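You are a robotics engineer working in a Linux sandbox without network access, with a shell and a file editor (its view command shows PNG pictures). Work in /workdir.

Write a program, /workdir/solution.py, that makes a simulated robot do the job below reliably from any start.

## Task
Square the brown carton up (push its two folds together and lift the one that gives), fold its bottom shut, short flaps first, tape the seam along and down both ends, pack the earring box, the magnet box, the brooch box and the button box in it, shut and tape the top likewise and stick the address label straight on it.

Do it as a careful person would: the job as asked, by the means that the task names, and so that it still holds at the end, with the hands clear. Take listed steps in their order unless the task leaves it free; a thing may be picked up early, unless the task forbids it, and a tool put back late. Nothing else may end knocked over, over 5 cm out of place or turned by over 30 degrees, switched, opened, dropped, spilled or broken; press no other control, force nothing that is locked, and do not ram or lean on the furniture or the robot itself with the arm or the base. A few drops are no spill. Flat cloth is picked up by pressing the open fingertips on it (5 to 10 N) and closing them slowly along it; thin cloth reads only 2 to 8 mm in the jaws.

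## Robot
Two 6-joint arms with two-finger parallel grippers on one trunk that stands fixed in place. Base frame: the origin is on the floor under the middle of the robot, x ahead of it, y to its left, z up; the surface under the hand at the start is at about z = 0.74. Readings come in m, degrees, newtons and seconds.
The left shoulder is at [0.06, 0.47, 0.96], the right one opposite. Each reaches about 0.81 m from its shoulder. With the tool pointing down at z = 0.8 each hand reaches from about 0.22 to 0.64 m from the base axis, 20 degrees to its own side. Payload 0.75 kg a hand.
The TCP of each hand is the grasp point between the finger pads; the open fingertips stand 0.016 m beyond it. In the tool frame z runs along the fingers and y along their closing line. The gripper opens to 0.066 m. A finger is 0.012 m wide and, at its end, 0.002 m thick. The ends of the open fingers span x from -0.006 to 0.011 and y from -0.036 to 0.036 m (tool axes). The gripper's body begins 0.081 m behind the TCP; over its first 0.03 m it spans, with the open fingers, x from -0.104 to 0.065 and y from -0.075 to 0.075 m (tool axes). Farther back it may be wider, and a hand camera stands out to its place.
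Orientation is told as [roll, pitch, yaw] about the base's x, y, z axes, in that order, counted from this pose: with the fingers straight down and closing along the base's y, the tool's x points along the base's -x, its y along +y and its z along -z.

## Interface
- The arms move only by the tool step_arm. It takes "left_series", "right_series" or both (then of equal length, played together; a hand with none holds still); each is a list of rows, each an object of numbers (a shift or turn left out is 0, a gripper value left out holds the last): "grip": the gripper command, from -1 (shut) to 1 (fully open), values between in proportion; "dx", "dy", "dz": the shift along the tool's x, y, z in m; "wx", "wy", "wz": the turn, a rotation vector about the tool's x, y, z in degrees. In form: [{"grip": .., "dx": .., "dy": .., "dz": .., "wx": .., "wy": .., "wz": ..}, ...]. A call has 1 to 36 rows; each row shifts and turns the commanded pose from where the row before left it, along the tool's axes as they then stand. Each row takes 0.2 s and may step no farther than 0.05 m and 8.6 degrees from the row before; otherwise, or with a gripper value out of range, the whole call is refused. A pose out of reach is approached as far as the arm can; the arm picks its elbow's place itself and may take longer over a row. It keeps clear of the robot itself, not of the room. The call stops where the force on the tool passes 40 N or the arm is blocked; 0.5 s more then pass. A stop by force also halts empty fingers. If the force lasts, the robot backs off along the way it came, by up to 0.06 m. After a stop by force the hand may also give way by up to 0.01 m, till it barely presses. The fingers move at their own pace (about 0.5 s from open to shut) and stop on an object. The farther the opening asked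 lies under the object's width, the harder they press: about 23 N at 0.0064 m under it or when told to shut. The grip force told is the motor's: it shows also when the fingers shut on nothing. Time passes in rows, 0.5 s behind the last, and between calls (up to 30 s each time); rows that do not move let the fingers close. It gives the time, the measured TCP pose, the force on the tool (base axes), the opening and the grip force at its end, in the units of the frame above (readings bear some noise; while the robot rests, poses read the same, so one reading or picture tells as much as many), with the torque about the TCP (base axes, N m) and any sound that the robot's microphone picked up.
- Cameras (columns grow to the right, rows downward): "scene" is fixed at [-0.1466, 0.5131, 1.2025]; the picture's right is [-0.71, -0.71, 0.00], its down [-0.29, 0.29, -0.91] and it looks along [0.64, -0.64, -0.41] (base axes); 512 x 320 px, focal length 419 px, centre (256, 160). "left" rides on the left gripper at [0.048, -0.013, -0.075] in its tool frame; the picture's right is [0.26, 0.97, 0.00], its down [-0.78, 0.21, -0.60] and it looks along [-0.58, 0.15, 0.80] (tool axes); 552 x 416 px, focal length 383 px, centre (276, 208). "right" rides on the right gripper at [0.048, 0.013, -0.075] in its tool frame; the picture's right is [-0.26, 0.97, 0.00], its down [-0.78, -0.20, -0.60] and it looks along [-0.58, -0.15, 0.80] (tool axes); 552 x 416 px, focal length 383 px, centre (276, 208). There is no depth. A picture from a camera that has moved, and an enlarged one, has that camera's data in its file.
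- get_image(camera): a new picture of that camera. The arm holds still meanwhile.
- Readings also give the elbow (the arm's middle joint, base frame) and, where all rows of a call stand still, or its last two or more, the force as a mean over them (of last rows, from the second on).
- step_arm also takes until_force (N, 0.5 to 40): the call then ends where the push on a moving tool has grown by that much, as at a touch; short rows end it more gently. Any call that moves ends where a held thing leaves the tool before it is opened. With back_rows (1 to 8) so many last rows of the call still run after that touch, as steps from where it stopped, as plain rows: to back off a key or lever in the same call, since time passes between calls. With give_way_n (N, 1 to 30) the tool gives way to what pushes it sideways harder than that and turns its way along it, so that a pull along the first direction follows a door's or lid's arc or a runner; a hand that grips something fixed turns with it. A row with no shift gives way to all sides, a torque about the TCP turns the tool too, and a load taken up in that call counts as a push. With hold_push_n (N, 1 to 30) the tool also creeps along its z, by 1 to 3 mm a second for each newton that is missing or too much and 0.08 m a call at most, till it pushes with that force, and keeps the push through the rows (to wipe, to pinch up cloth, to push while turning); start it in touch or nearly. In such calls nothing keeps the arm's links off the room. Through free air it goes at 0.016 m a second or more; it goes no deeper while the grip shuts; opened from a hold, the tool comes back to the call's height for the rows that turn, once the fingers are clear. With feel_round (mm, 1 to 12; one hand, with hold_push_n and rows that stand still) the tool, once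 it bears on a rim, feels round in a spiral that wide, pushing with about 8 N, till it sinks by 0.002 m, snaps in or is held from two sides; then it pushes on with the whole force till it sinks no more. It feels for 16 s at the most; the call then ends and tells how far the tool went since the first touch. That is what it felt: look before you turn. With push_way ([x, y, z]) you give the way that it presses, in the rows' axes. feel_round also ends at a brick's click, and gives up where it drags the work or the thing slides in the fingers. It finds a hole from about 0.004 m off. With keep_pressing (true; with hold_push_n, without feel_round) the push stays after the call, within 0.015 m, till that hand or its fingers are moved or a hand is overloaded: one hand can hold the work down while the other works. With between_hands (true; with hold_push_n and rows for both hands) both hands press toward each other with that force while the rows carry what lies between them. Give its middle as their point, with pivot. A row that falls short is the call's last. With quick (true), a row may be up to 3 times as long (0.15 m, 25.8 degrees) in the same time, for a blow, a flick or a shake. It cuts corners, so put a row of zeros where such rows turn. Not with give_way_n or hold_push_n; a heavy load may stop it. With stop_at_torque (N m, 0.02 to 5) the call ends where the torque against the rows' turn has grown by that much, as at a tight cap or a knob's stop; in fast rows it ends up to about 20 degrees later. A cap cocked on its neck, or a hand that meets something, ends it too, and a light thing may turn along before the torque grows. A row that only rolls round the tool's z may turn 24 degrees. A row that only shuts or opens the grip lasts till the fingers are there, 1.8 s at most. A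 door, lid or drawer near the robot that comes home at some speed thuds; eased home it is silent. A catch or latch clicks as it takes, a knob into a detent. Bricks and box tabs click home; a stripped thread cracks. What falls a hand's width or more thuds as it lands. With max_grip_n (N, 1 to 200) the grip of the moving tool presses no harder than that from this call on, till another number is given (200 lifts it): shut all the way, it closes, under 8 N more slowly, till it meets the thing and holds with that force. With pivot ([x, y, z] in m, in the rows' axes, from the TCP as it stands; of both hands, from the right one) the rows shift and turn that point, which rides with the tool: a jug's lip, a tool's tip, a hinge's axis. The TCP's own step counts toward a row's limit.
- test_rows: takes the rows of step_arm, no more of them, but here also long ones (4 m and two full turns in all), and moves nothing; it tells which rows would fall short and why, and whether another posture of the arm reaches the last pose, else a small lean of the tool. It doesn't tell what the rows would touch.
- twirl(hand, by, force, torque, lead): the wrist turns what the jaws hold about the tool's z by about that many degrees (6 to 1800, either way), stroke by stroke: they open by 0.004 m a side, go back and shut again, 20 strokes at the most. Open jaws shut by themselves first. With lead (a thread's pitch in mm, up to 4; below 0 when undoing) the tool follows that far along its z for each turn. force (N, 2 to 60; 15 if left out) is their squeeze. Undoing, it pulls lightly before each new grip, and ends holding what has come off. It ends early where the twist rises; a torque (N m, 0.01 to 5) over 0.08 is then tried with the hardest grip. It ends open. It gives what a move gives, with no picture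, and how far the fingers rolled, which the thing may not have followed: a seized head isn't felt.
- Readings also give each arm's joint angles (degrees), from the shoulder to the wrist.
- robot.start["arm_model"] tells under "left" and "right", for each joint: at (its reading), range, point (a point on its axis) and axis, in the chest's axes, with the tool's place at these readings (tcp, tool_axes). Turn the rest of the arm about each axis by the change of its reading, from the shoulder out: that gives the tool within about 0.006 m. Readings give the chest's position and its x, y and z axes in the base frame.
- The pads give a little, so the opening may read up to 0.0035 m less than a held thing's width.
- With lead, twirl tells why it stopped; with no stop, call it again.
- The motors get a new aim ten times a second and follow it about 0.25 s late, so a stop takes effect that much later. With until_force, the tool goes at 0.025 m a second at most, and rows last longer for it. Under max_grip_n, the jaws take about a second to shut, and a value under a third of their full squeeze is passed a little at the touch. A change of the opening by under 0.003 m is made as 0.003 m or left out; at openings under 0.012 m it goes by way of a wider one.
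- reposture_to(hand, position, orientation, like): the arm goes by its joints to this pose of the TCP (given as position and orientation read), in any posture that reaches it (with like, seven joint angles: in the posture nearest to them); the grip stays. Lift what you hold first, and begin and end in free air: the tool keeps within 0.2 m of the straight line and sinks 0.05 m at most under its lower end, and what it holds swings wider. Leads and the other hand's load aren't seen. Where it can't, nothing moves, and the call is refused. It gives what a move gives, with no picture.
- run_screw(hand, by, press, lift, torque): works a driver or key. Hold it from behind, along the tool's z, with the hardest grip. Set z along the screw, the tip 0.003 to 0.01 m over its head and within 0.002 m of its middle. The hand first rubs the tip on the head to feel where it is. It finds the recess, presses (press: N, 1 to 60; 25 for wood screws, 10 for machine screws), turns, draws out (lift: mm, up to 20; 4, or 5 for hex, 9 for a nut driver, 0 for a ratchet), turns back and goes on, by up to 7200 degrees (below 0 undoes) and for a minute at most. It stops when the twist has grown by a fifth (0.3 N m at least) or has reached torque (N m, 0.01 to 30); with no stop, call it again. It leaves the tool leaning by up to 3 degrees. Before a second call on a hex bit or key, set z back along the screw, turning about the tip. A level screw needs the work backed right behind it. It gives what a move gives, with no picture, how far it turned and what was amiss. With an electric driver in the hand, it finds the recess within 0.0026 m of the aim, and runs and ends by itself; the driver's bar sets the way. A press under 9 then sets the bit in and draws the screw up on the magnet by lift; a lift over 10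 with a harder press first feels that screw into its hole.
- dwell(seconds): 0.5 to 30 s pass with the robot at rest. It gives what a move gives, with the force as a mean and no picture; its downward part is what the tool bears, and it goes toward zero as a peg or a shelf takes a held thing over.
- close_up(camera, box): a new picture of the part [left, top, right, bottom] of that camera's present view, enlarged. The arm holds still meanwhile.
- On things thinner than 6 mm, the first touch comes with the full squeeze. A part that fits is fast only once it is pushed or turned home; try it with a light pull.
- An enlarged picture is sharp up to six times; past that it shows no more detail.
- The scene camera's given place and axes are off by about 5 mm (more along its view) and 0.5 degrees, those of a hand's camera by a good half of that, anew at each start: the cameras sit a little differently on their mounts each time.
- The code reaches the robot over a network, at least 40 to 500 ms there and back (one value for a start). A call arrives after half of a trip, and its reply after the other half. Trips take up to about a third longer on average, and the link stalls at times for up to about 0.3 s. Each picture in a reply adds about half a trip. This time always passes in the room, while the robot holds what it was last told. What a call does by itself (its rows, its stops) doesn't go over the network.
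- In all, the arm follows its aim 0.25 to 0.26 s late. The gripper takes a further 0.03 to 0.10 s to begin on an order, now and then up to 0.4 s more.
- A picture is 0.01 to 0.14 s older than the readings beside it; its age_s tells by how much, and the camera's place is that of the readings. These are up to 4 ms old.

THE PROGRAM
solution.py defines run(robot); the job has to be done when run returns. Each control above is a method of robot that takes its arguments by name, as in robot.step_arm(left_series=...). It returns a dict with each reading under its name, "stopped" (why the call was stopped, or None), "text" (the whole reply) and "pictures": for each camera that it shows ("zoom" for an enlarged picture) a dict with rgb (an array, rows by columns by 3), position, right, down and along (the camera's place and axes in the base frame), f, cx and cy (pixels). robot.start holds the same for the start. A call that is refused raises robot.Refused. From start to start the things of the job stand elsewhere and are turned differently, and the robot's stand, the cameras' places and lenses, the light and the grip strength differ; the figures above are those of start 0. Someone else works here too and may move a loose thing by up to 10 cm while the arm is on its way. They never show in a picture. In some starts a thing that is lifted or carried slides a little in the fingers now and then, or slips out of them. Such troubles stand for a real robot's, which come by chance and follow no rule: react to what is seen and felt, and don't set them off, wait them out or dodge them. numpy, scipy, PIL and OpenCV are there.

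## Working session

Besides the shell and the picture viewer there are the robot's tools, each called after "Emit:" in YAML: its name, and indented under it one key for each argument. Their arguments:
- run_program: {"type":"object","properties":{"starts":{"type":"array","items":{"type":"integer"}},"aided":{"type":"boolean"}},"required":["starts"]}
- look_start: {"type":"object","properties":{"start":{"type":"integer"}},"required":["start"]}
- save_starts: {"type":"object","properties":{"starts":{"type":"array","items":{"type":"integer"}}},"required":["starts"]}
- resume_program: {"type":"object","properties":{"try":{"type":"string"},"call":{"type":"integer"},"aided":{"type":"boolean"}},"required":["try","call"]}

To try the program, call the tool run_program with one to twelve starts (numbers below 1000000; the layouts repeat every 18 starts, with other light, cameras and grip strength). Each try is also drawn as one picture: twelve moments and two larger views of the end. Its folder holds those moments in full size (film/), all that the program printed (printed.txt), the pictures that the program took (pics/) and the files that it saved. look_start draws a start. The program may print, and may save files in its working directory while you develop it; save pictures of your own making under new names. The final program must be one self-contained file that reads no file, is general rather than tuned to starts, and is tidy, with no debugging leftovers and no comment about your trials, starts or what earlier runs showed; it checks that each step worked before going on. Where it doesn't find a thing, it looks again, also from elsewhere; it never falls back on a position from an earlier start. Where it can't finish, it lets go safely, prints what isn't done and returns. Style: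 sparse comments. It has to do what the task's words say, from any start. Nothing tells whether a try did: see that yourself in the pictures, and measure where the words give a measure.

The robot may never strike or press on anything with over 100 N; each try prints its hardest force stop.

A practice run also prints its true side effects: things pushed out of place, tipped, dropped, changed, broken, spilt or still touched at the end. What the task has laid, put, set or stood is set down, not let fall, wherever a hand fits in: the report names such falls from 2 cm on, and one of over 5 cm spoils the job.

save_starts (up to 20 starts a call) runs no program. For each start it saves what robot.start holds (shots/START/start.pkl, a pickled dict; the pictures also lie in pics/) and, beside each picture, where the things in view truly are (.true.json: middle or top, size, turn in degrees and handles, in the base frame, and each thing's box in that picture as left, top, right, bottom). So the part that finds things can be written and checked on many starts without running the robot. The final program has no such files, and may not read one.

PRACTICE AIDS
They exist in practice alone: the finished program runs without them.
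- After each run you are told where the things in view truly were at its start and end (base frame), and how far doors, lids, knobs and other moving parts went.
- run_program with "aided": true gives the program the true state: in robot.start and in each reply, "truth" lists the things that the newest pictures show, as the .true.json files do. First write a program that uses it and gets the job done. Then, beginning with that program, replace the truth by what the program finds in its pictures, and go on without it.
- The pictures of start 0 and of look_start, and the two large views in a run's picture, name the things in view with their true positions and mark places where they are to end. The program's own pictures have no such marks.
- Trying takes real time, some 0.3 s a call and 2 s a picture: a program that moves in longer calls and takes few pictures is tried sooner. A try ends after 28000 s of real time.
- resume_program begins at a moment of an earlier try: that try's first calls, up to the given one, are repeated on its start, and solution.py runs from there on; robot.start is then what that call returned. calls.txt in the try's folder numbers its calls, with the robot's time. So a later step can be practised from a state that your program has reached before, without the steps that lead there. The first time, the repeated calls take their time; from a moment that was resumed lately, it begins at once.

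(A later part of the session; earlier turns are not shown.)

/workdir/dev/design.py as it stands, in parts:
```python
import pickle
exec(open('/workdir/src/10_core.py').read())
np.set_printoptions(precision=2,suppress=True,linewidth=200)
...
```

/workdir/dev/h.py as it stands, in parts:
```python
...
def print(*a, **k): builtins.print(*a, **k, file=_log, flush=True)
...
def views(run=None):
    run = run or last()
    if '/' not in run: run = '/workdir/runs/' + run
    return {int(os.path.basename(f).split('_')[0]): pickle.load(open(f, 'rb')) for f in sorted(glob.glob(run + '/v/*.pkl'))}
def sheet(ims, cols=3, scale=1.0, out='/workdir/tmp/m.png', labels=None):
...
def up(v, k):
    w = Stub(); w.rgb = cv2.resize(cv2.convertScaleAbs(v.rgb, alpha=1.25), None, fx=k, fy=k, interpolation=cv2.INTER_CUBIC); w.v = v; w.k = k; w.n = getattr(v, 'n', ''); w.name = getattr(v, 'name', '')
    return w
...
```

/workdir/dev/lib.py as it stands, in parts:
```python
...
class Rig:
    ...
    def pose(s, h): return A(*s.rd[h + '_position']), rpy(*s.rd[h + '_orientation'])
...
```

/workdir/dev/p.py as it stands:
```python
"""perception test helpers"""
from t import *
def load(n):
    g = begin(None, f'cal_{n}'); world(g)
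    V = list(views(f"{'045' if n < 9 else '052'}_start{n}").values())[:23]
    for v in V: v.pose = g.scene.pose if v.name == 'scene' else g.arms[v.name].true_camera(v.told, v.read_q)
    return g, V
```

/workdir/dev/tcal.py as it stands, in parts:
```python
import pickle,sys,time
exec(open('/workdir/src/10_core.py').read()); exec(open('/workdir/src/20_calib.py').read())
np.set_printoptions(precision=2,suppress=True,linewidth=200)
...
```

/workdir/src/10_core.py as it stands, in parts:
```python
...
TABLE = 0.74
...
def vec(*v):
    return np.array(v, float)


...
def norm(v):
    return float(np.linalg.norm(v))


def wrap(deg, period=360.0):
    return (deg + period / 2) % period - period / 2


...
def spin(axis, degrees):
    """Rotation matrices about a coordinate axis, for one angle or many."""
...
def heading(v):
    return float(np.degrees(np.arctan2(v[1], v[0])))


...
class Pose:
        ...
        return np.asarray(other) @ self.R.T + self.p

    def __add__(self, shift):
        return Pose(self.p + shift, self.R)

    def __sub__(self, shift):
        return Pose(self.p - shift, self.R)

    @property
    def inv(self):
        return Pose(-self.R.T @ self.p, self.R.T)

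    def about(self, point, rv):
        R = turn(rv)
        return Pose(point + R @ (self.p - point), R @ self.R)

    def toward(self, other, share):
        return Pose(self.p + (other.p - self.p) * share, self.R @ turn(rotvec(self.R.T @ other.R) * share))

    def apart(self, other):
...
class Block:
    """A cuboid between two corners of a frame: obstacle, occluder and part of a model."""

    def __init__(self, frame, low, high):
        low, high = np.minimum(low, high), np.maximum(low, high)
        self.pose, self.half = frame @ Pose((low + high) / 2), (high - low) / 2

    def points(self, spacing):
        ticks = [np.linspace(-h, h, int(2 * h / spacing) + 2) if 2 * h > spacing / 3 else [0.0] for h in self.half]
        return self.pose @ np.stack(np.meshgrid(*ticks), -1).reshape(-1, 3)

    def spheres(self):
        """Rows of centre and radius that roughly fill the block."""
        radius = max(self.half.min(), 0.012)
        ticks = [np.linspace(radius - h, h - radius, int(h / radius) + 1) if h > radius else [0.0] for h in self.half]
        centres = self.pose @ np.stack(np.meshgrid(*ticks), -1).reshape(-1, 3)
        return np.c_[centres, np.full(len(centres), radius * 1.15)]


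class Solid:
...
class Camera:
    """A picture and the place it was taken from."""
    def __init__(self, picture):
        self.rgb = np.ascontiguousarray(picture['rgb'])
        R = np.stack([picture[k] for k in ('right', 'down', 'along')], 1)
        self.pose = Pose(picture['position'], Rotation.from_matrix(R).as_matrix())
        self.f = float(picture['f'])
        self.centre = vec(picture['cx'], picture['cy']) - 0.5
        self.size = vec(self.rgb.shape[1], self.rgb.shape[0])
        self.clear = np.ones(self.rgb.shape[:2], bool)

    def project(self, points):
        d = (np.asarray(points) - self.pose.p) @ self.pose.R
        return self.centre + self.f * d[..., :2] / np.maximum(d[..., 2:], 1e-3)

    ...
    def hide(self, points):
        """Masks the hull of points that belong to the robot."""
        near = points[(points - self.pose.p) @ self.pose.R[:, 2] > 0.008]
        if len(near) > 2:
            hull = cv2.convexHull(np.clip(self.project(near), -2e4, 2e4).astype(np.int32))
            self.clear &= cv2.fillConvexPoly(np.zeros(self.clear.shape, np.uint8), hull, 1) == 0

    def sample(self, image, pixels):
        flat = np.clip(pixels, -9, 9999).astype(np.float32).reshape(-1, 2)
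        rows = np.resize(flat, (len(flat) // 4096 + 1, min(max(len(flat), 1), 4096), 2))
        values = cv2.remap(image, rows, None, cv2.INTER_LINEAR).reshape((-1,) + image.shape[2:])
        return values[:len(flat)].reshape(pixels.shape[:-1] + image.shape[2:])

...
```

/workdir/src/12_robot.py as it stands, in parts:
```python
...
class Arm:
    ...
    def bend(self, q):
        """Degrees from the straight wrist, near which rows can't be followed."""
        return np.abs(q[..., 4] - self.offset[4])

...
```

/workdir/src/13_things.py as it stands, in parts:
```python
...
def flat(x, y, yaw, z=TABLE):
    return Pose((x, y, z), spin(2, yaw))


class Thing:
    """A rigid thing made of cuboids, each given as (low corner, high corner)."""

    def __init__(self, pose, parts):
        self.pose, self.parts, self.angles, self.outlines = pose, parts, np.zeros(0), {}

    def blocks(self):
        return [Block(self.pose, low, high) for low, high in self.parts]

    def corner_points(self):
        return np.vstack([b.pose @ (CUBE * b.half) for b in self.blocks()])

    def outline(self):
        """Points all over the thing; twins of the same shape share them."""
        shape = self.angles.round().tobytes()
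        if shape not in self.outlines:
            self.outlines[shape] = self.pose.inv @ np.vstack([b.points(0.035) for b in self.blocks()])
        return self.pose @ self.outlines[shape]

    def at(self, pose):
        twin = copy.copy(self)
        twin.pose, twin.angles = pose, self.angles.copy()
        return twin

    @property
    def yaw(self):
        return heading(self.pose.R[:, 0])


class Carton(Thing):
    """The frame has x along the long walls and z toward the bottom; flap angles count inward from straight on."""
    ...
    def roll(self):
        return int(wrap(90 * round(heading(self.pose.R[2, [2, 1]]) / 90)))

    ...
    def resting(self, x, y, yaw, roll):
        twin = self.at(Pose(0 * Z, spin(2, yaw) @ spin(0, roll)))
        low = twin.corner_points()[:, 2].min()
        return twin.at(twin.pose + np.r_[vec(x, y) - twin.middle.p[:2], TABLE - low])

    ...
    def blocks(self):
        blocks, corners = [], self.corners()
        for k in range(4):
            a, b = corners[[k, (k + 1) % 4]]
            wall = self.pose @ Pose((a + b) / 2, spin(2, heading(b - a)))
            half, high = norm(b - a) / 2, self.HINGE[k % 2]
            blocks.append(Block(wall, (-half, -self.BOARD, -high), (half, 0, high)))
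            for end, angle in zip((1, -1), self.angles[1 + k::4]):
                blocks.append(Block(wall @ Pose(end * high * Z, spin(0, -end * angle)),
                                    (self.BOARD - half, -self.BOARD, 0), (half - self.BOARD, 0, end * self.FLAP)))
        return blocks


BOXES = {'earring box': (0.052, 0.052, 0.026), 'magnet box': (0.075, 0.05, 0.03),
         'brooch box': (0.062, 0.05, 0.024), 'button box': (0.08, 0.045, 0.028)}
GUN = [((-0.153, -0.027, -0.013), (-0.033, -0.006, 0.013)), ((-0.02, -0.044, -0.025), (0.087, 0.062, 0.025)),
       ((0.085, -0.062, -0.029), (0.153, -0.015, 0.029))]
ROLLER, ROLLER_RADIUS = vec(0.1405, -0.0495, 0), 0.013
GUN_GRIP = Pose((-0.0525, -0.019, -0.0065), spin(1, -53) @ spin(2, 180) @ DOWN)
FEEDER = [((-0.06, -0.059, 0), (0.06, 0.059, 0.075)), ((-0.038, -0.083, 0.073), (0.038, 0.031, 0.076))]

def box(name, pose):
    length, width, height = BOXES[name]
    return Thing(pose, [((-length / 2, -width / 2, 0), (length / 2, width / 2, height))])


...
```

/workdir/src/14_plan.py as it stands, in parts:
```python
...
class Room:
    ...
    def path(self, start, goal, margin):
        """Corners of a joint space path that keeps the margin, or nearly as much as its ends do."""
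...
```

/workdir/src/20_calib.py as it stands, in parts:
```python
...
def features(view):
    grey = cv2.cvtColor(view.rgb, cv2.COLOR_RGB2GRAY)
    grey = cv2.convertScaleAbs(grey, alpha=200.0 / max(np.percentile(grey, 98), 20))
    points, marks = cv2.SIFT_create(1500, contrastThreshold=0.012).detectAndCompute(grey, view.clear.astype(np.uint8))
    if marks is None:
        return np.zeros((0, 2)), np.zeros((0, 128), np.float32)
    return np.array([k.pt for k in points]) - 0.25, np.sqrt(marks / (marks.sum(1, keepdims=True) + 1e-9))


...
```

View /workdir/tmp/m.png

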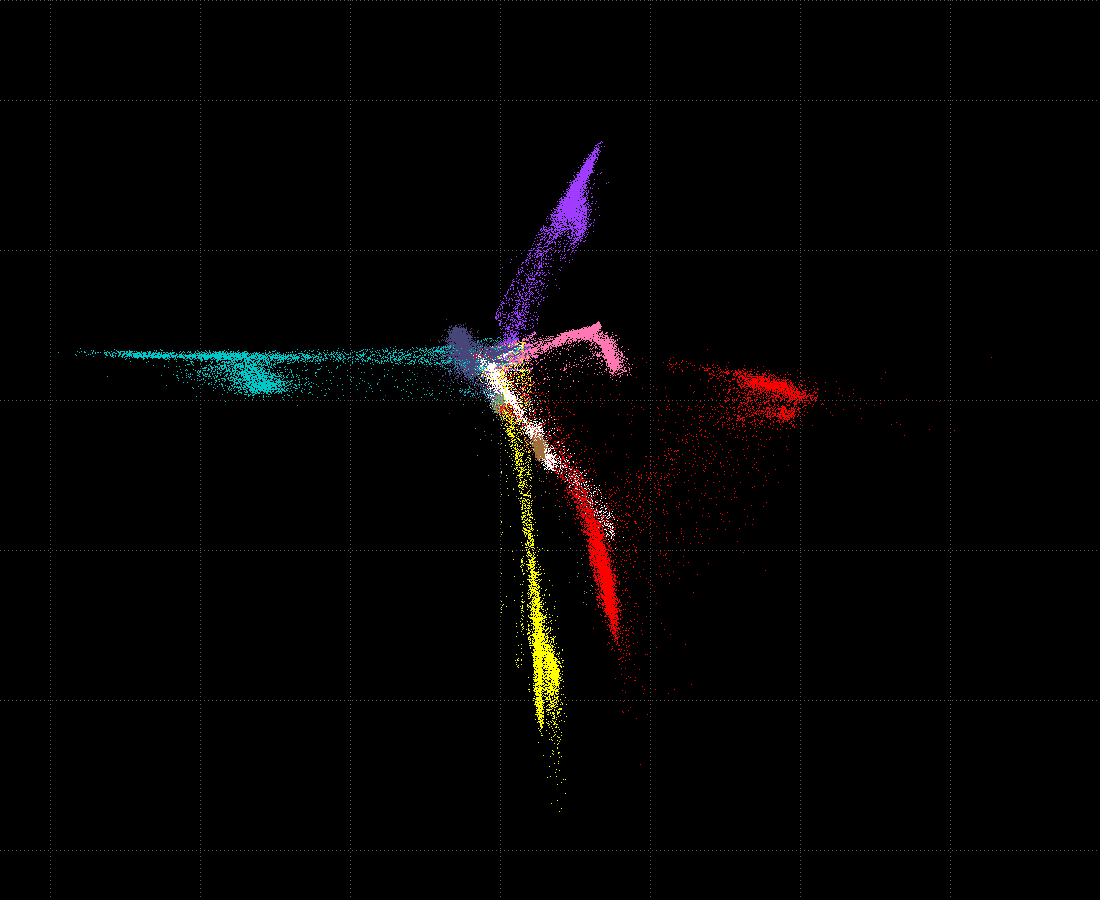

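```bash
cd /workdir; cat > tmp/a.py <<'EOF'
import sys; sys.path.insert(0,'/workdir/dev')
from p import *
g,V=load(4)
ims=[]
for name,half,k in (('gun',0.17,2),('feeder',0.1,2),('magnet box',0.06,2)):
    p=g.things[name].pose.p+Z*0.02*(name!='gun')
    sc=[]
    for v in V:
        c=v.project(p); d=(p-v.pose.p)@v.pose.R[:,2]
        if d>0.05 and (c>60).all() and (c<v.size-60).all() and v.clear[int(c[1]),int(c[0])]: sc.append((d,v,c))
    sc.sort(key=lambda s:s[0])
    for d,v,c in sc[:k]:
        r=v.f*half/d; s=250/r
        M=np.array([[s,0,280-s*c[0]],[0,s,210-s*c[1]]]); ims.append(cv2.warpAffine(v.rgb,M,(560,420),flags=cv2.INTER_CUBIC))
sheet(ims,3,0.9)
EOF
python3 tmp/a.py
```

```text
(no output)
```

View /workdir/tmp/m.png

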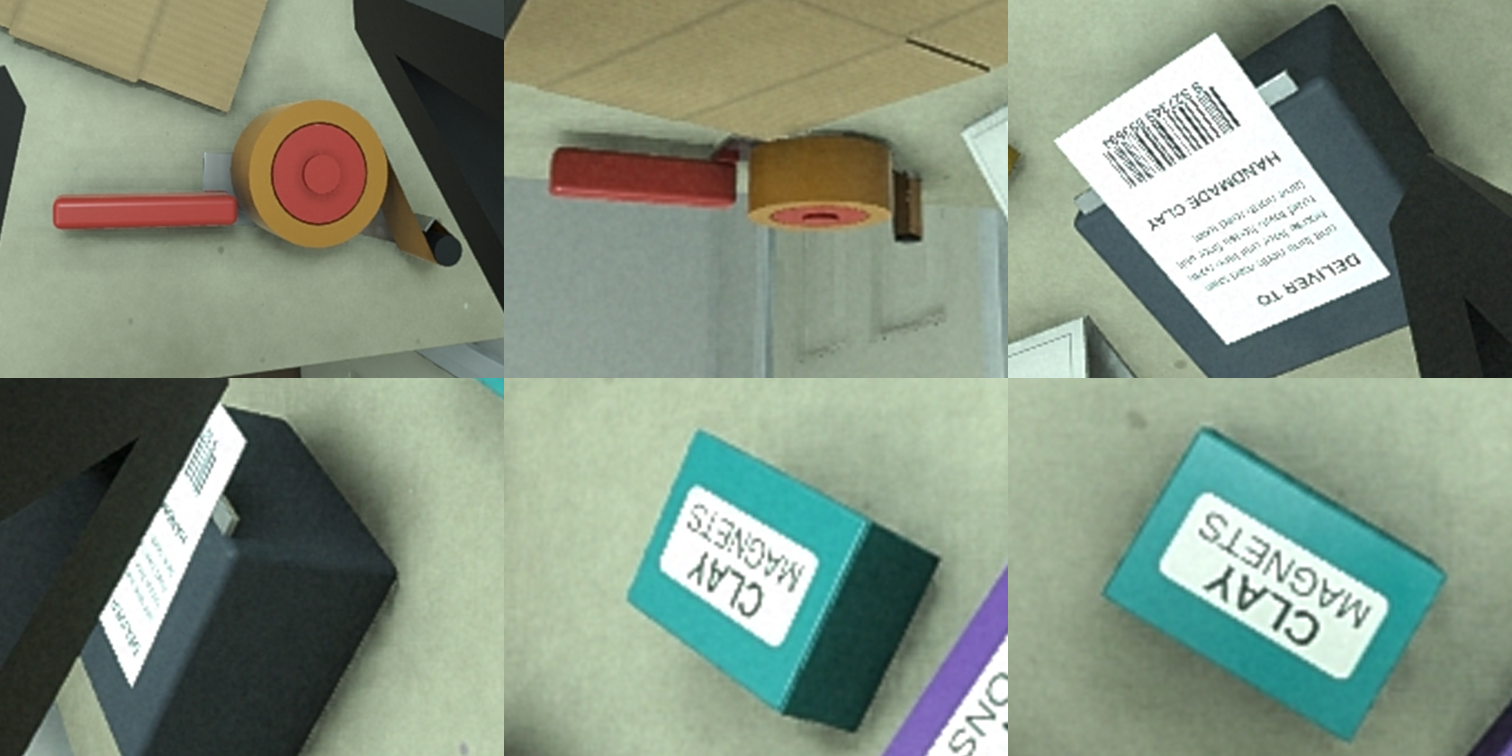

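```bash
cd /workdir; python3 - <<'EOF'
import re
s=open('src/10_core.py').read()
s=s.replace('''    """A cuboid between two corners of a frame: obstacle, occluder and part of a model."""

    def __init__(self, frame, low, high):
        low, high = np.minimum(low, high), np.maximum(low, high)
        self.pose, self.half = frame @ Pose((low + high) / 2), (high - low) / 2
''','''    """A cuboid between two corners of a frame: obstacle, occluder and part of a model."""

    def __init__(self, frame, low, high, tint=None, yaw=0):
        low, high = np.minimum(low, high), np.maximum(low, high)
        self.pose, self.half, self.tint = frame @ Pose((low + high) / 2, spin(2, yaw) if yaw else None), (high - low) / 2, tint
''')
s=s.replace('''        self.clear = np.ones(self.rgb.shape[:2], bool)
''','''        self.free = np.full(self.rgb.shape[:2], 9.0, np.float32)
''')
s=s.replace('''        """Masks the hull of points that belong to the robot."""
        near = points[(points - self.pose.p) @ self.pose.R[:, 2] > 0.008]
        if len(near) > 2:
            hull = cv2.convexHull(np.clip(self.project(near), -2e4, 2e4).astype(np.int32))
            self.clear &= cv2.fillConvexPoly(np.zeros(self.clear.shape, np.uint8), hull, 1) == 0
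''','''        """Notes how deep the view is free where the hull of these points of the robot stands."""
        depth = self.depth(points)
        if (depth > 0.008).sum() > 2:
            hull = cv2.convexHull(np.clip(self.project(points[depth > 0.008]), -2e4, 2e4).astype(np.int32))
            self.free = np.minimum(self.free, cv2.fillConvexPoly(np.full_like(self.free, 9.0), hull, float(max(depth.min(), 0))))

    def depth(self, points):
        return (points - self.pose.p) @ self.pose.R[:, 2]

    def shows(self, points):
        depth = self.depth(points)
        return (depth > 0.03) & (self.sample(self.free, self.project(points), cv2.INTER_NEAREST) > depth)
''')
s=s.replace("def sample(self, image, pixels):","def sample(self, image, pixels, way=cv2.INTER_LINEAR):").replace("None, cv2.INTER_LINEAR).reshape","None, way).reshape")
open('src/10_core.py','w').write(s)
s=open('src/20_calib.py').read()
s=s.replace("view.clear.astype(np.uint8)","(view.free > 8).astype(np.uint8)")
open('src/20_calib.py','w').write(s)
s=open('src/13_things.py').read()
s=s.replace('''each given as (low corner, high corner)."""''','''each given as the arguments of a Block."""''')
s=s.replace("return [Block(self.pose, low, high) for low, high in self.parts]","return [Block(self.pose, *part) for part in self.parts]")
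s=s.replace('''    @property
    def yaw(self):
        return heading(self.pose.R[:, 0])
''','''    def changed(self, step):
        """The twin that is shifted, turned about its middle and bent by the step."""
        twin = self.at(self.pose.about(self.middle.p, step[3:6]) + step[:3])
        twin.angles += step[6:]
        return twin

    @property
    def middle(self):
        return self.pose

    @property
    def yaw(self):
        return heading(self.pose.R[:, 0])
''')
s=s.replace("(half, 0, high)))","(half, 0, high), 'brown'))").replace("(half - self.BOARD, 0, end * self.FLAP)))","(half - self.BOARD, 0, end * self.FLAP), 'brown'))")
s=s.replace('''GUN = [((-0.153, -0.027, -0.013), (-0.033, -0.006, 0.013)), ((-0.02, -0.044, -0.025), (0.087, 0.062, 0.025)),
       ((0.085, -0.062, -0.029), (0.153, -0.015, 0.029))]''','''GUN = [((-0.153, -0.027, -0.02), (-0.027, -0.005, 0.013), 'red'), ((0.085, -0.062, -0.029), (0.153, -0.015, 0.029))
       ] + [((-0.02, -0.0045, -0.023), (0.086, 0.0165, 0.025), 'orange', yaw) for yaw in np.arange(0, 180, 22.5)]''')
s=s.replace("FEEDER = [((-0.06, -0.059, 0), (0.06, 0.059, 0.075)), ((-0.038, -0.083, 0.073), (0.038, 0.031, 0.076))]",
"FEEDER = [((-0.06, -0.059, 0), (0.06, 0.059, 0.07), 'slate'), ((-0.038, -0.083, 0.0745), (0.038, 0.031, 0.0755), 'paper')]")
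s=s.replace("(length / 2, width / 2, height))])","(length / 2, width / 2, height), name)])")
open('src/13_things.py','w').write(s)
s=open('dev/h.py').read()
s=s.replace("""    return {int(os.path.basename(f).split('_')[0]): pickle.load(open(f, 'rb')) for f in sorted(glob.glob(run + '/v/*.pkl'))}""",
"""    V = {int(os.path.basename(f).split('_')[0]): pickle.load(open(f, 'rb')) for f in sorted(glob.glob(run + '/v/*.pkl'))}
    for v in V.values():
        if not hasattr(v, 'free'): v.free = np.where(v.clear, 9, 0).astype(np.float32)
    return dict(sorted(V.items()))""")
open('dev/h.py','w').write(s)
EOF
cat > src/25_fit.py <<'EOF'


# ---------------------------------------------------------------- fitting models to pictures

# Logarithms of red and blue over green, and the range of brightness, all against the table's.
TINTS = [('table', 0, 0, -1.3, 0.7), ('grey', -0.02, 0.1, -0.7, 9), ('black', -0.02, 0.06, -9, -1.0),
         ('slate', -0.11, 0.17, -9, -0.5), ('paper', 0.03, 0.17, 0.1, 9), ('brown', 0.13, -0.16, -9, 9),
         ('brown', 0.2, -0.27, -9, 9), ('orange', 0.33, -0.55, -9, 9), ('red', 0.9, 0.03, -9, 9),
         ('earring box', 0.28, 0.22, -9, 9), ('earring box', 0.38, 0.13, -9, 9), ('magnet box', -0.7, 0.1, -9, 9),
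         ('magnet box', -1.1, 0.14, -9, 9), ('brooch box', 0.11, -0.75, -9, 9), ('brooch box', 0.14, -1.05, -9, 9),
         ('button box', 0.23, 0.63, -9, 9)]


def chroma(view):
    r, g, b = np.moveaxis(np.log(cv2.GaussianBlur(view.rgb.astype(np.float32), (0, 0), 0.8) + 4), 2, 0)
    return np.dstack([r - g, b - g, g])


def table_colour(views):
    """The commonest colour on the table, unless that is the carton's."""
    spots = np.array(list(product(np.arange(0.31, 0.57, 0.008), np.arange(-0.6, 0.35, 0.008), [TABLE])))
    seen = np.vstack([v.sample(chroma(v), v.project(spots[v.shows(spots)])) for v in views if v.shows(spots).any()])
    seen = seen[seen[:, 2] > np.percentile(seen[:, 2], 90) - 0.8]
    counts = np.sqrt(ndimage.gaussian_filter(np.histogram2d(seen[:, 0], seen[:, 1], 120, [(-0.6, 0.6)] * 2)[0], 1.5))
    peak = np.unravel_index((counts + 0.7 * np.roll(counts, (-13, 16), (0, 1))).argmax(), counts.shape)
    return np.median(seen[np.linalg.norm(seen[:, :2] - (vec(*peak) * 0.01 - 0.595), axis=1) < 0.05], 0)


def classify(view, table):
    """Gives the view a map for each tint, of how surely each pixel has it."""
    a, b, light = np.moveaxis(chroma(view) - table.astype(np.float32), 2, 0)
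    plain = light[(np.hypot(a, b) < 0.035) & (light > -0.8)]
    blur = 0.04 + 2 * np.exp(-light - np.float32(table[2]))
    light = light - (np.median(plain) if len(plain) > 2000 else 0)
    likely = [np.exp(-(np.hypot(a - ta, b - tb) + 0.25 * np.abs(light - np.clip(light, low, high))) / blur * 3)
              for _, ta, tb, low, high in TINTS]
    total, view.tints = sum(likely) + np.exp(-0.9 / blur), {}
    for (name, *_), share in zip(TINTS, likely):
        view.tints[name] = view.tints.get(name, 0) + (share / total).astype(np.float32)
    view.tints['brown'] = view.tints['brown'] + view.tints['orange']
    view.tints['orange'] = view.tints['orange'] + view.tints['red']
    return view


def likely_places(thing, views, centre, radius, yaws, count):
    """Twins of the thing, shifted and turned on the level, that lie best within its colours in all views."""
    blocks, cell = [b for b in thing.blocks() if b.tint], 0.008
    spacing = max(0.015, np.ptp(thing.corner_points(), axis=0).max() / 8)
    reach = np.linalg.norm(thing.corner_points() - thing.middle.p, axis=1).max() + cell
    ticks = [np.arange(c - r - reach, c + r + reach, cell) for c, r in zip(centre, np.broadcast_to(radius, 2))]
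    first = int(reach / cell)
    score = np.zeros((len(yaws), len(ticks[0]) - 2 * first, len(ticks[1]) - 2 * first))
    for tint in {b.tint for b in blocks}:
        points = np.vstack([b.pose.p + 0.8 * (b.points(spacing) - b.pose.p) for b in blocks if b.tint == tint])
        layers, layer = np.unique(np.round(points[:, 2] / 0.012), return_inverse=True)
        grid = np.stack(np.meshgrid(*ticks, layers * 0.012, indexing='ij'), -1)
        votes = sum(v.shows(grid) * v.sample(v.tints[tint] - v.tints['table'] - 0.5 * v.tints['grey'], v.project(grid)) for v in views)
        votes = np.tanh(votes / max(len(views) / 3, 1.5)) / len(points)
        for total, yaw in zip(score, yaws):
            offsets = np.round((points - thing.middle.p) @ spin(2, yaw).T / cell).astype(int) + first
            for (i, j, _), k in zip(offsets, layer):
                total += votes[i:i + total.shape[0], j:j + total.shape[1], k]
    peaks = np.argwhere(score == ndimage.maximum_filter(score, (3, 5, 5), mode='nearest'))
    return [thing.changed(np.r_[vec(ticks[0][i + first], ticks[1][j + first]) - thing.middle.p[:2], 0, 0, 0, yaws[k], 0 * thing.angles])
            for k, i, j in peaks[np.argsort(-score[tuple(peaks.T)])[:count]]]


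class Fit:
    """Draws the outline of a thing onto the edges in the views; spread is how far each freedom may be off."""
    LINE = np.arange(-18, 19)

    def __init__(self, thing, views, others, spread):
        self.thing, self.views, self.others, self.spread = thing, views, others, np.asarray(spread, float)
        self.moved = np.zeros(len(self.spread))
        blocks, rim = thing.blocks(), []
        spacing = np.clip(np.ptp(thing.corner_points(), axis=0).max() / 22, 0.007, 0.013)
        for (k, block), a, s, t in product(enumerate(blocks), range(3), (-1, 1), (-1, 1)):
            along, u, v = np.roll(np.eye(3), -a, 0) * [[1], [s], [t]]
            n = round(2 * block.half[a] / spacing) * bool(block.tint)
            rim += [(k, (along * ((2 * i + 1) / n - 1) + u + v) * block.half, along, u, v) for i in range(n)]
        self.part, self.rim = np.array([r[0] for r in rim]), np.array([r[1:] for r in rim])
        self.tints = np.array([b.tint or '' for b in blocks])
        for reach in (0.024, 0.016, 0.01, 0.006, 0.004, 0.004):
            self.improve(reach)

    def placed(self, thing):
        solid = Solid([b for b in thing.blocks()])
        rim = self.rim @ np.swapaxes(solid.R[self.part], 1, 2)
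        rim[:, 0] += solid.p[self.part, 0]
        return np.moveaxis(rim, 1, 0)

    def edges(self, view, reach, points, along, u, v):
        """For the outline's points in view: index, outward way, offset of the picture's edge, its strength and the pixel size."""
        rays, blocks, eye = points - view.pose.p, self.thing.blocks(), view.pose.p
        index = np.flatnonzero(((u * rays).sum(1) * (v * rays).sum(1) < 0) & view.shows(points))
        out = np.cross(rays[index], along[index])
        out *= np.sign((out * (u + v)[index]).sum(1, keepdims=True)) / np.linalg.norm(out, axis=1, keepdims=True)
        far, tints = np.linalg.norm(rays[index], axis=1), self.tints[self.part[index]]
        front = np.minimum(Solid(blocks).depth(eye, rays[index] + 0.0003 * out), self.others.depth(eye, rays[index] - 0.002 * out))
        behind = np.full(len(index), np.inf)
        for tint in set(tints):
            behind[tints == tint] = Solid([b for b in blocks if b.tint == tint]).depth(eye, (rays[index] + 0.0045 * out)[tints == tint])
        keep = ((front - 1) * far > -0.004) & ((behind - 1) * far > 0.02)
        index, out, tints, outer = index[keep], out[keep], tints[keep], np.isinf(behind[keep])
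        pixel = view.depth(points[index]) / view.f
        step = np.maximum(reach / 14, 0.6 * pixel)
        line = points[index, None] + (step[:, None] * self.LINE)[..., None] * out[:, None]
        pixels = view.project(line)
        own = np.zeros(pixels.shape[:2])
        for tint in set(tints):
            own[tints == tint] = view.sample(view.tints[tint], pixels[tints == tint])
        inside, outside = (sum(own[:, 4 + k:own.shape[1] - 4 + k] for k in ks) / 3 for ks in ((-4, -3, -2), (2, 3, 4)))
        colour = view.sample(view.rgb, pixels).astype(float)
        slope = np.linalg.norm(colour[:, 5:-3] - colour[:, 3:-5], axis=2)
        contrast = slope / (slope + 0.3 * colour[:, 4:-4].mean(2) + 8)
        seen = ndimage.minimum_filter1d(view.shows(line), 9, axis=1)[:, 4:-4]
        strength = seen * np.where(outer[:, None], np.maximum(inside - outside, 0) * (0.5 + contrast), inside * contrast)
        best = (strength * (1 - (self.LINE[4:-4] / 20) ** 2)).argmax(1)
        near = (np.abs(np.arange(slope.shape[1]) - best[:, None]) <= 2) * slope ** 4 + 1e-9
        offset = near @ self.LINE[4:-4] / near.sum(1) * step
        keep = seen[:, 14]
        return index[keep], out[keep], offset[keep], np.clip(strength.max(1) * 2.5 - 0.5, 0, 1)[keep], pixel[keep]

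    def improve(self, reach):
        thing, free = self.thing, len(self.spread)
        rim = self.placed(thing)
        bends = [self.placed(thing.changed(row))[0] - rim[0] if spread > 0.5 else 0 * rim[0]
                 for row, spread in zip(np.eye(free)[6:], self.spread[6:])]
        rows, offsets, strengths, noises, parts = [], [], [], [], []
        for k, view in enumerate(self.views):
            index, out, offset, strength, pixel = self.edges(view, reach, *rim)
            shifts = np.zeros((len(index), len(self.views), 3))
            shifts[:, k] = out
            rows.append(np.column_stack([out, np.radians(np.cross(rim[0][index] - thing.middle.p, out)),
                                         *[(bend[index] * out).sum(1) for bend in bends], shifts.reshape(len(index), 3 * len(self.views))]))
            offsets.append(offset), strengths.append(strength), noises.append(np.hypot(0.0008, 0.7 * pixel)), parts.append(self.part[index])
        J, offset, strength, noise, self.seen_part = map(np.concatenate, (rows, offsets, strengths, noises, parts))
        # Each view may be off as a whole, the more the farther away it is.
        spread = np.r_[self.spread, np.repeat([0.0006 + 0.002 * min(norm(v.pose.p - thing.middle.p), 0.5) for v in self.views], 3)]
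        step, miss = 0, offset
        for scale in (0.6, 0.4, 0.25, 0.15, 0.15):
            weight = strength / (1 + (miss / np.maximum(scale * reach, noise)) ** 2) ** 2 / (2 * noise) ** 2
            covariance = np.linalg.inv(J.T * weight @ J + np.diag(spread ** -2))
            step = covariance @ (J.T @ (weight * offset) - np.pad(self.moved, (0, len(spread) - free)) / spread ** 2)
            miss = offset - J @ step
        self.thing, self.moved = thing.changed(step[:free]), self.moved + step[:free]
        self.doubt = np.sqrt(np.diag(covariance))[:free]
        self.hits = (np.abs(miss) < 2 * noise) * np.minimum(2 * strength, 1)
        self.agreement = self.hits.sum() / (len(miss) + 5)
        self.score = (self.hits - 0.4).sum()
EOF
cat >> dev/p.py <<'EOF'
def tinted(V):
    T = {c: table_colour([v for v in V if v.name == c]) for c in {v.name for v in V}}
    for v in V: classify(v, T[v.name])
    return T
COL = dict(table=(150,180,140), grey=(170,170,190), black=(0,0,0), slate=(40,60,130), paper=(255,255,255), brown=(150,100,50), orange=(255,140,0), red=(255,0,0), **{'earring box': (255,130,190), 'magnet box': (0,200,200), 'brooch box': (255,255,0), 'button box': (150,50,255)})
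def paint(v):
    t = dict(v.tints); t['orange'] = t['orange'] - t['red']; t['brown'] = t['brown'] - t['orange']
    return np.clip(sum(t[k][..., None] * np.array(c) for k, c in COL.items()), 0, 255).astype(np.uint8)
def draw(f, v, k=1.0, half=None):
    w = up(v, k); rim = f.placed(f.thing); i, out, off, s, px = f.edges(v, 0.004, *rim)
    for p, o, d, st in zip(rim[0][i], out, off, s):
        c = (v.project(p) + 0.5) * k - 0.5
        cv2.circle(w.rgb, tuple(np.round(c * 8).astype(int).tolist()), 10, (0, 255, 0) if abs(d) < 0.002 and st > 0.3 else (255, 0, 255) if st > 0.3 else (255, 0, 0), -1, cv2.LINE_AA, 3)
    return w
EOF
cat > tmp/a.py <<'EOF'
import sys; sys.path.insert(0,'/workdir/dev')
from p import *
g,V=load(10); t0=time.time(); print(tinted(V),time.time()-t0)
ims=[V[2],V[7],V[22]]
g,V=load(0); T=tinted([v for v in V if v.name!='scene']+[Camera(g.start0['pictures']['scene'])][:0]+V[22:]); print(T)
W=views('059_start0'); ims+=[classify(W[k],T[W[k].name]) for k in (206,238,266)]
sheet([i.rgb for i in ims[:3]]+[paint(i) for i in ims],3,0.8)
EOF
python3 tmp/a.py
```

```text
{'right': array([-0.0921, -0.1575,  5.2912], dtype=float32), 'left': array([-0.0897, -0.1679,  5.0687], dtype=float32), 'scene': array([ 0.061 , -0.2418,  4.7423], dtype=float32)} 0.9531149864196777
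{'right': array([-0.0717, -0.1829,  4.8254], dtype=float32), 'left': array([-0.1678, -0.1604,  4.9678], dtype=float32), 'scene': array([-0.1   , -0.147 ,  5.0426], dtype=float32)}
```

View /workdir/tmp/m.png

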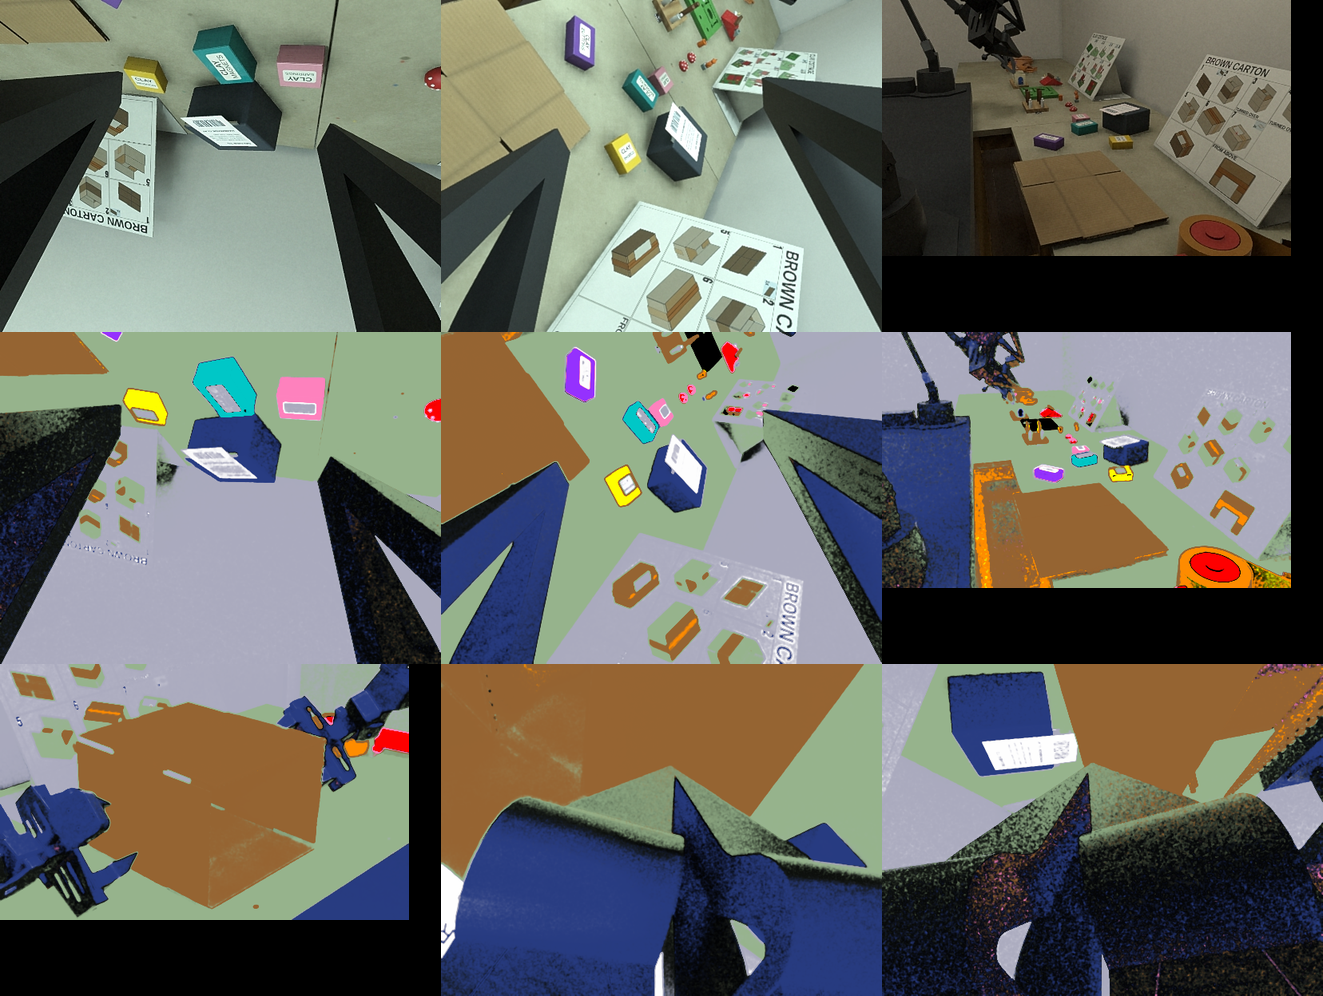

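```bash
cd /workdir; cat > tmp/a.py <<'EOF'
import sys; sys.path.insert(0,'/workdir/dev')
from p import *
ONT=[0.02,0.02,0.0015,0.5,0.5,15]
for n in map(int,sys.argv[1:]):
    g,V=load(n); tinted(V); out=f'{n}: '
    others=Solid(g.things['robot'].blocks())
    for name in ['carton',*BOXES,'gun','feeder']:
        T=g.things[name]; t0=time.time()
        if name=='carton': m0=Carton(Pose(0*Z)).resting(0.4,-0.1,-90,90); yaws=np.arange(-45,46,6); sp=ONT+[1.0]+[0.01]*8
        elif name in BOXES: m0=box(name,flat(0.4,0,0)); yaws=np.arange(0,180,15); sp=ONT
        elif name=='gun': m0=Thing(flat(0.4,0,0,0.769),GUN); yaws=np.arange(0,360,10); sp=ONT
        else: m0=Thing(flat(0.4,0,0),FEEDER); yaws=np.arange(0,360,10); sp=ONT
        S=likely_places(m0,V,(0.47,-0.12),(0.24,0.55),yaws,2); t1=time.time()
        F=[Fit(s,V,others,sp) for s in S]; f=max(F,key=lambda f:f.score)
        e=(f.thing.middle.p-T.middle.p)*1000; dy=wrap(f.thing.yaw-T.yaw,90 if name[0]=='e' else 180 if name in BOXES else 360)
        out+=f'{name[:3]} {np.round(e).astype(int).tolist()} {dy:.0f} a{f.agreement:.2f}{"*"*F.index(f)} | '.replace(', ',',')
    print(out,f'{t1-t0:.1f} {time.time()-t1:.1f}')
EOF
(python3 tmp/a.py 0 1 2 3 4 5 6 7 8 > tmp/o1.txt 2>&1 &  python3 tmp/a.py 9 10 11 12 13 14 15 16 17 > tmp/o2.txt 2>&1; wait); cat tmp/o1.txt tmp/o2.txt
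```

```text
0: car [9,6,0] 1 a0.92 | ear [4,5,0] 1 a0.95 | mag [1,6,0] 1 a0.97 | bro [4,6,0] 1 a0.90 | but [1,4,1] 1 a0.82 | gun [17,9,-1] 4 a0.55 | fee [3,9,2] 1 a0.72 |  0.4 0.9
1: car [-2,-2,3] -1 a0.90 | ear [3,0,1] -0 a0.95 | mag [1,-1,1] -1 a0.85 | bro [2,-2,2] -1 a0.88 | but [2,-2,3] -2 a0.92 | gun [-1,-2,2] 2 a0.54* | fee [3,-4,4] -1 a0.63 |  0.4 1.3
2: car [-7,-7,2] -1 a0.88 | ear [-2,-4,0] -1 a0.88 | mag [0,-4,1] -1 a0.83 | bro [-3,-6,1] -1 a0.89 | but [0,-6,2] -1 a0.95 | gun [-9,-6,1] 1 a0.52 | fee [-1,-9,4] -1 a0.72 |  0.5 1.0
3: car [6,-1,4] -0 a0.89 | ear [7,-1,3] -0 a0.96 | mag [6,0,1] 0 a0.78 | bro [6,-1,2] -1 a0.89 | but [6,-1,1] -0 a0.94 | gun [10,0,3] 4 a0.56 | fee [8,0,5] -0 a0.69 |  0.4 1.7
4: car [4,5,-1] 1 a0.87 | ear [1,4,-2] 1 a0.95 | mag [0,5,0] 1 a0.95* | bro [2,6,-1] 0 a0.87 | but [-1,5,0] -0 a0.84 | gun [10,6,-1] 3 a0.55* | fee [1,7,1] 0 a0.71 |  0.3 2.9
5: car [6,3,3] 1 a0.89 | ear [1,3,0] 0 a0.87 | mag [4,3,1] 1 a0.94 | bro [3,2,1] 1 a0.82 | but [2,3,0] 1 a0.93 | gun [13,6,3] 2 a0.57* | fee [2,7,4] 1 a0.70 |  0.3 2.5
6: car [-3,-1,0] -0 a0.92 | ear [-3,-2,-1] 1 a0.92 | mag [-3,-1,-1] 0 a0.77 | bro [-3,-1,-2] -0 a0.90 | but [-2,-1,-1] 0 a0.69* | gun [0,1,0] 2 a0.60 | fee [6,-2,-1] 0 a0.58 |  0.5 0.8
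7: car [-1,-1,3] -0 a0.89 | ear [-1,-1,1] -0 a0.97 | mag [-1,-1,0] 0 a0.78 | bro [0,-1,1] -0 a0.90* | but [0,-1,0] -0 a0.95 | gun [2,0,2] 2 a0.60 | fee [1,-2,4] -1 a0.68 |  0.4 0.7
8: car [4,0,3] -0 a0.85 | ear [4,0,1] -0 a0.90 | mag [4,0,1] 1 a0.92 | bro [4,1,0] 0 a0.68 | but [5,0,0] 0 a0.95 | gun [7,2,1] 2 a0.55 | fee [13,0,2] -0 a0.58 |  0.5 0.3
9: car [3,-3,-2] -0 a0.86 | ear [5,-3,-2] -1 a0.96 | mag [6,-4,-2] -1 a0.95 | bro [7,-4,-2] -1 a0.86 | but [6,-3,-1] -0 a0.75 | gun [5,-1,-3] 1 a0.51 | fee [7,-5,-1] -0 a0.71 |  0.4 0.4
10: car [-4,1,2] -0 a0.83 | ear [-2,1,0] 0 a0.87 | mag [-2,0,1] -1 a0.95 | bro [-3,0,1] -1 a0.89* | but [-3,0,0] 0 a0.95 | gun [0,0,2] 3 a0.64 | fee [7,2,2] -0 a0.60 |  0.4 1.2
11: car [-1,1,4] -0 a0.90 | ear [-1,3,1] 0 a0.90 | mag [-1,2,1] -0 a0.96 | bro [-2,4,1] -0 a0.83* | but [0,3,1] -0 a0.91 | gun [3,2,3] 2 a0.54 | fee [9,6,3] 0 a0.48 |  0.4 1.0
12: car [3,1,0] -0 a0.89 | ear [3,0,0] -1 a0.92 | mag [3,0,0] -0 a0.93 | bro [3,-1,0] -1 a0.89 | but [3,-1,0] -0 a0.85 | gun [6,4,-1] 3 a0.52 | fee [4,0,1] -0 a0.70 |  0.4 1.8
13: car [14,0,1] 0 a0.92 | ear [14,0,0] -0 a0.89 | mag [14,0,0] 1 a0.65 | bro [14,-1,0] -0 a0.85 | but [14,0,-1] -1 a0.58 | gun [18,2,0] 2 a0.61 | fee [14,0,2] 0 a0.67 |  0.3 2.8
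14: car [8,5,2] 1 a0.88 | ear [4,3,1] 1 a0.75 | mag [3,3,0] 0 a0.72* | bro [6,5,1] 0 a0.90 | but [4,4,1] 0 a0.91 | gun [15,8,2] 4 a0.54 | fee [5,6,4] 1 a0.67 |  0.3 2.8
15: car [6,4,3] 0 a0.88 | ear [2,1,0] 1 a0.80 | mag [3,3,0] 0 a0.94 | bro [3,2,1] 0 a0.77 | but [4,3,1] 1 a0.95* | gun [11,7,3] 3 a0.54 | fee [13,6,3] 1 a0.67 |  0.4 0.8
16: car [1,-4,0] -1 a0.90 | ear [4,-4,0] -1 a0.85 | mag [5,-3,0] -0 a0.77 | bro [5,-6,0] -1 a0.93 | but [6,-6,0] -1 a0.97 | gun [1,-2,-1] 2 a0.55 | fee [7,-8,1] -1 a0.71 |  0.4 0.7
17: car [8,8,0] 1 a0.91 | ear [-1,5,0] 1 a0.81 | mag [2,6,-1] 2 a0.94 | bro [2,8,-1] 1 a0.84 | but [0,7,-2] 2 a0.97 | gun [19,11,-2] 5 a0.57 | fee [9,8,-1] 2 a0.57 |  0.4 0.5
```

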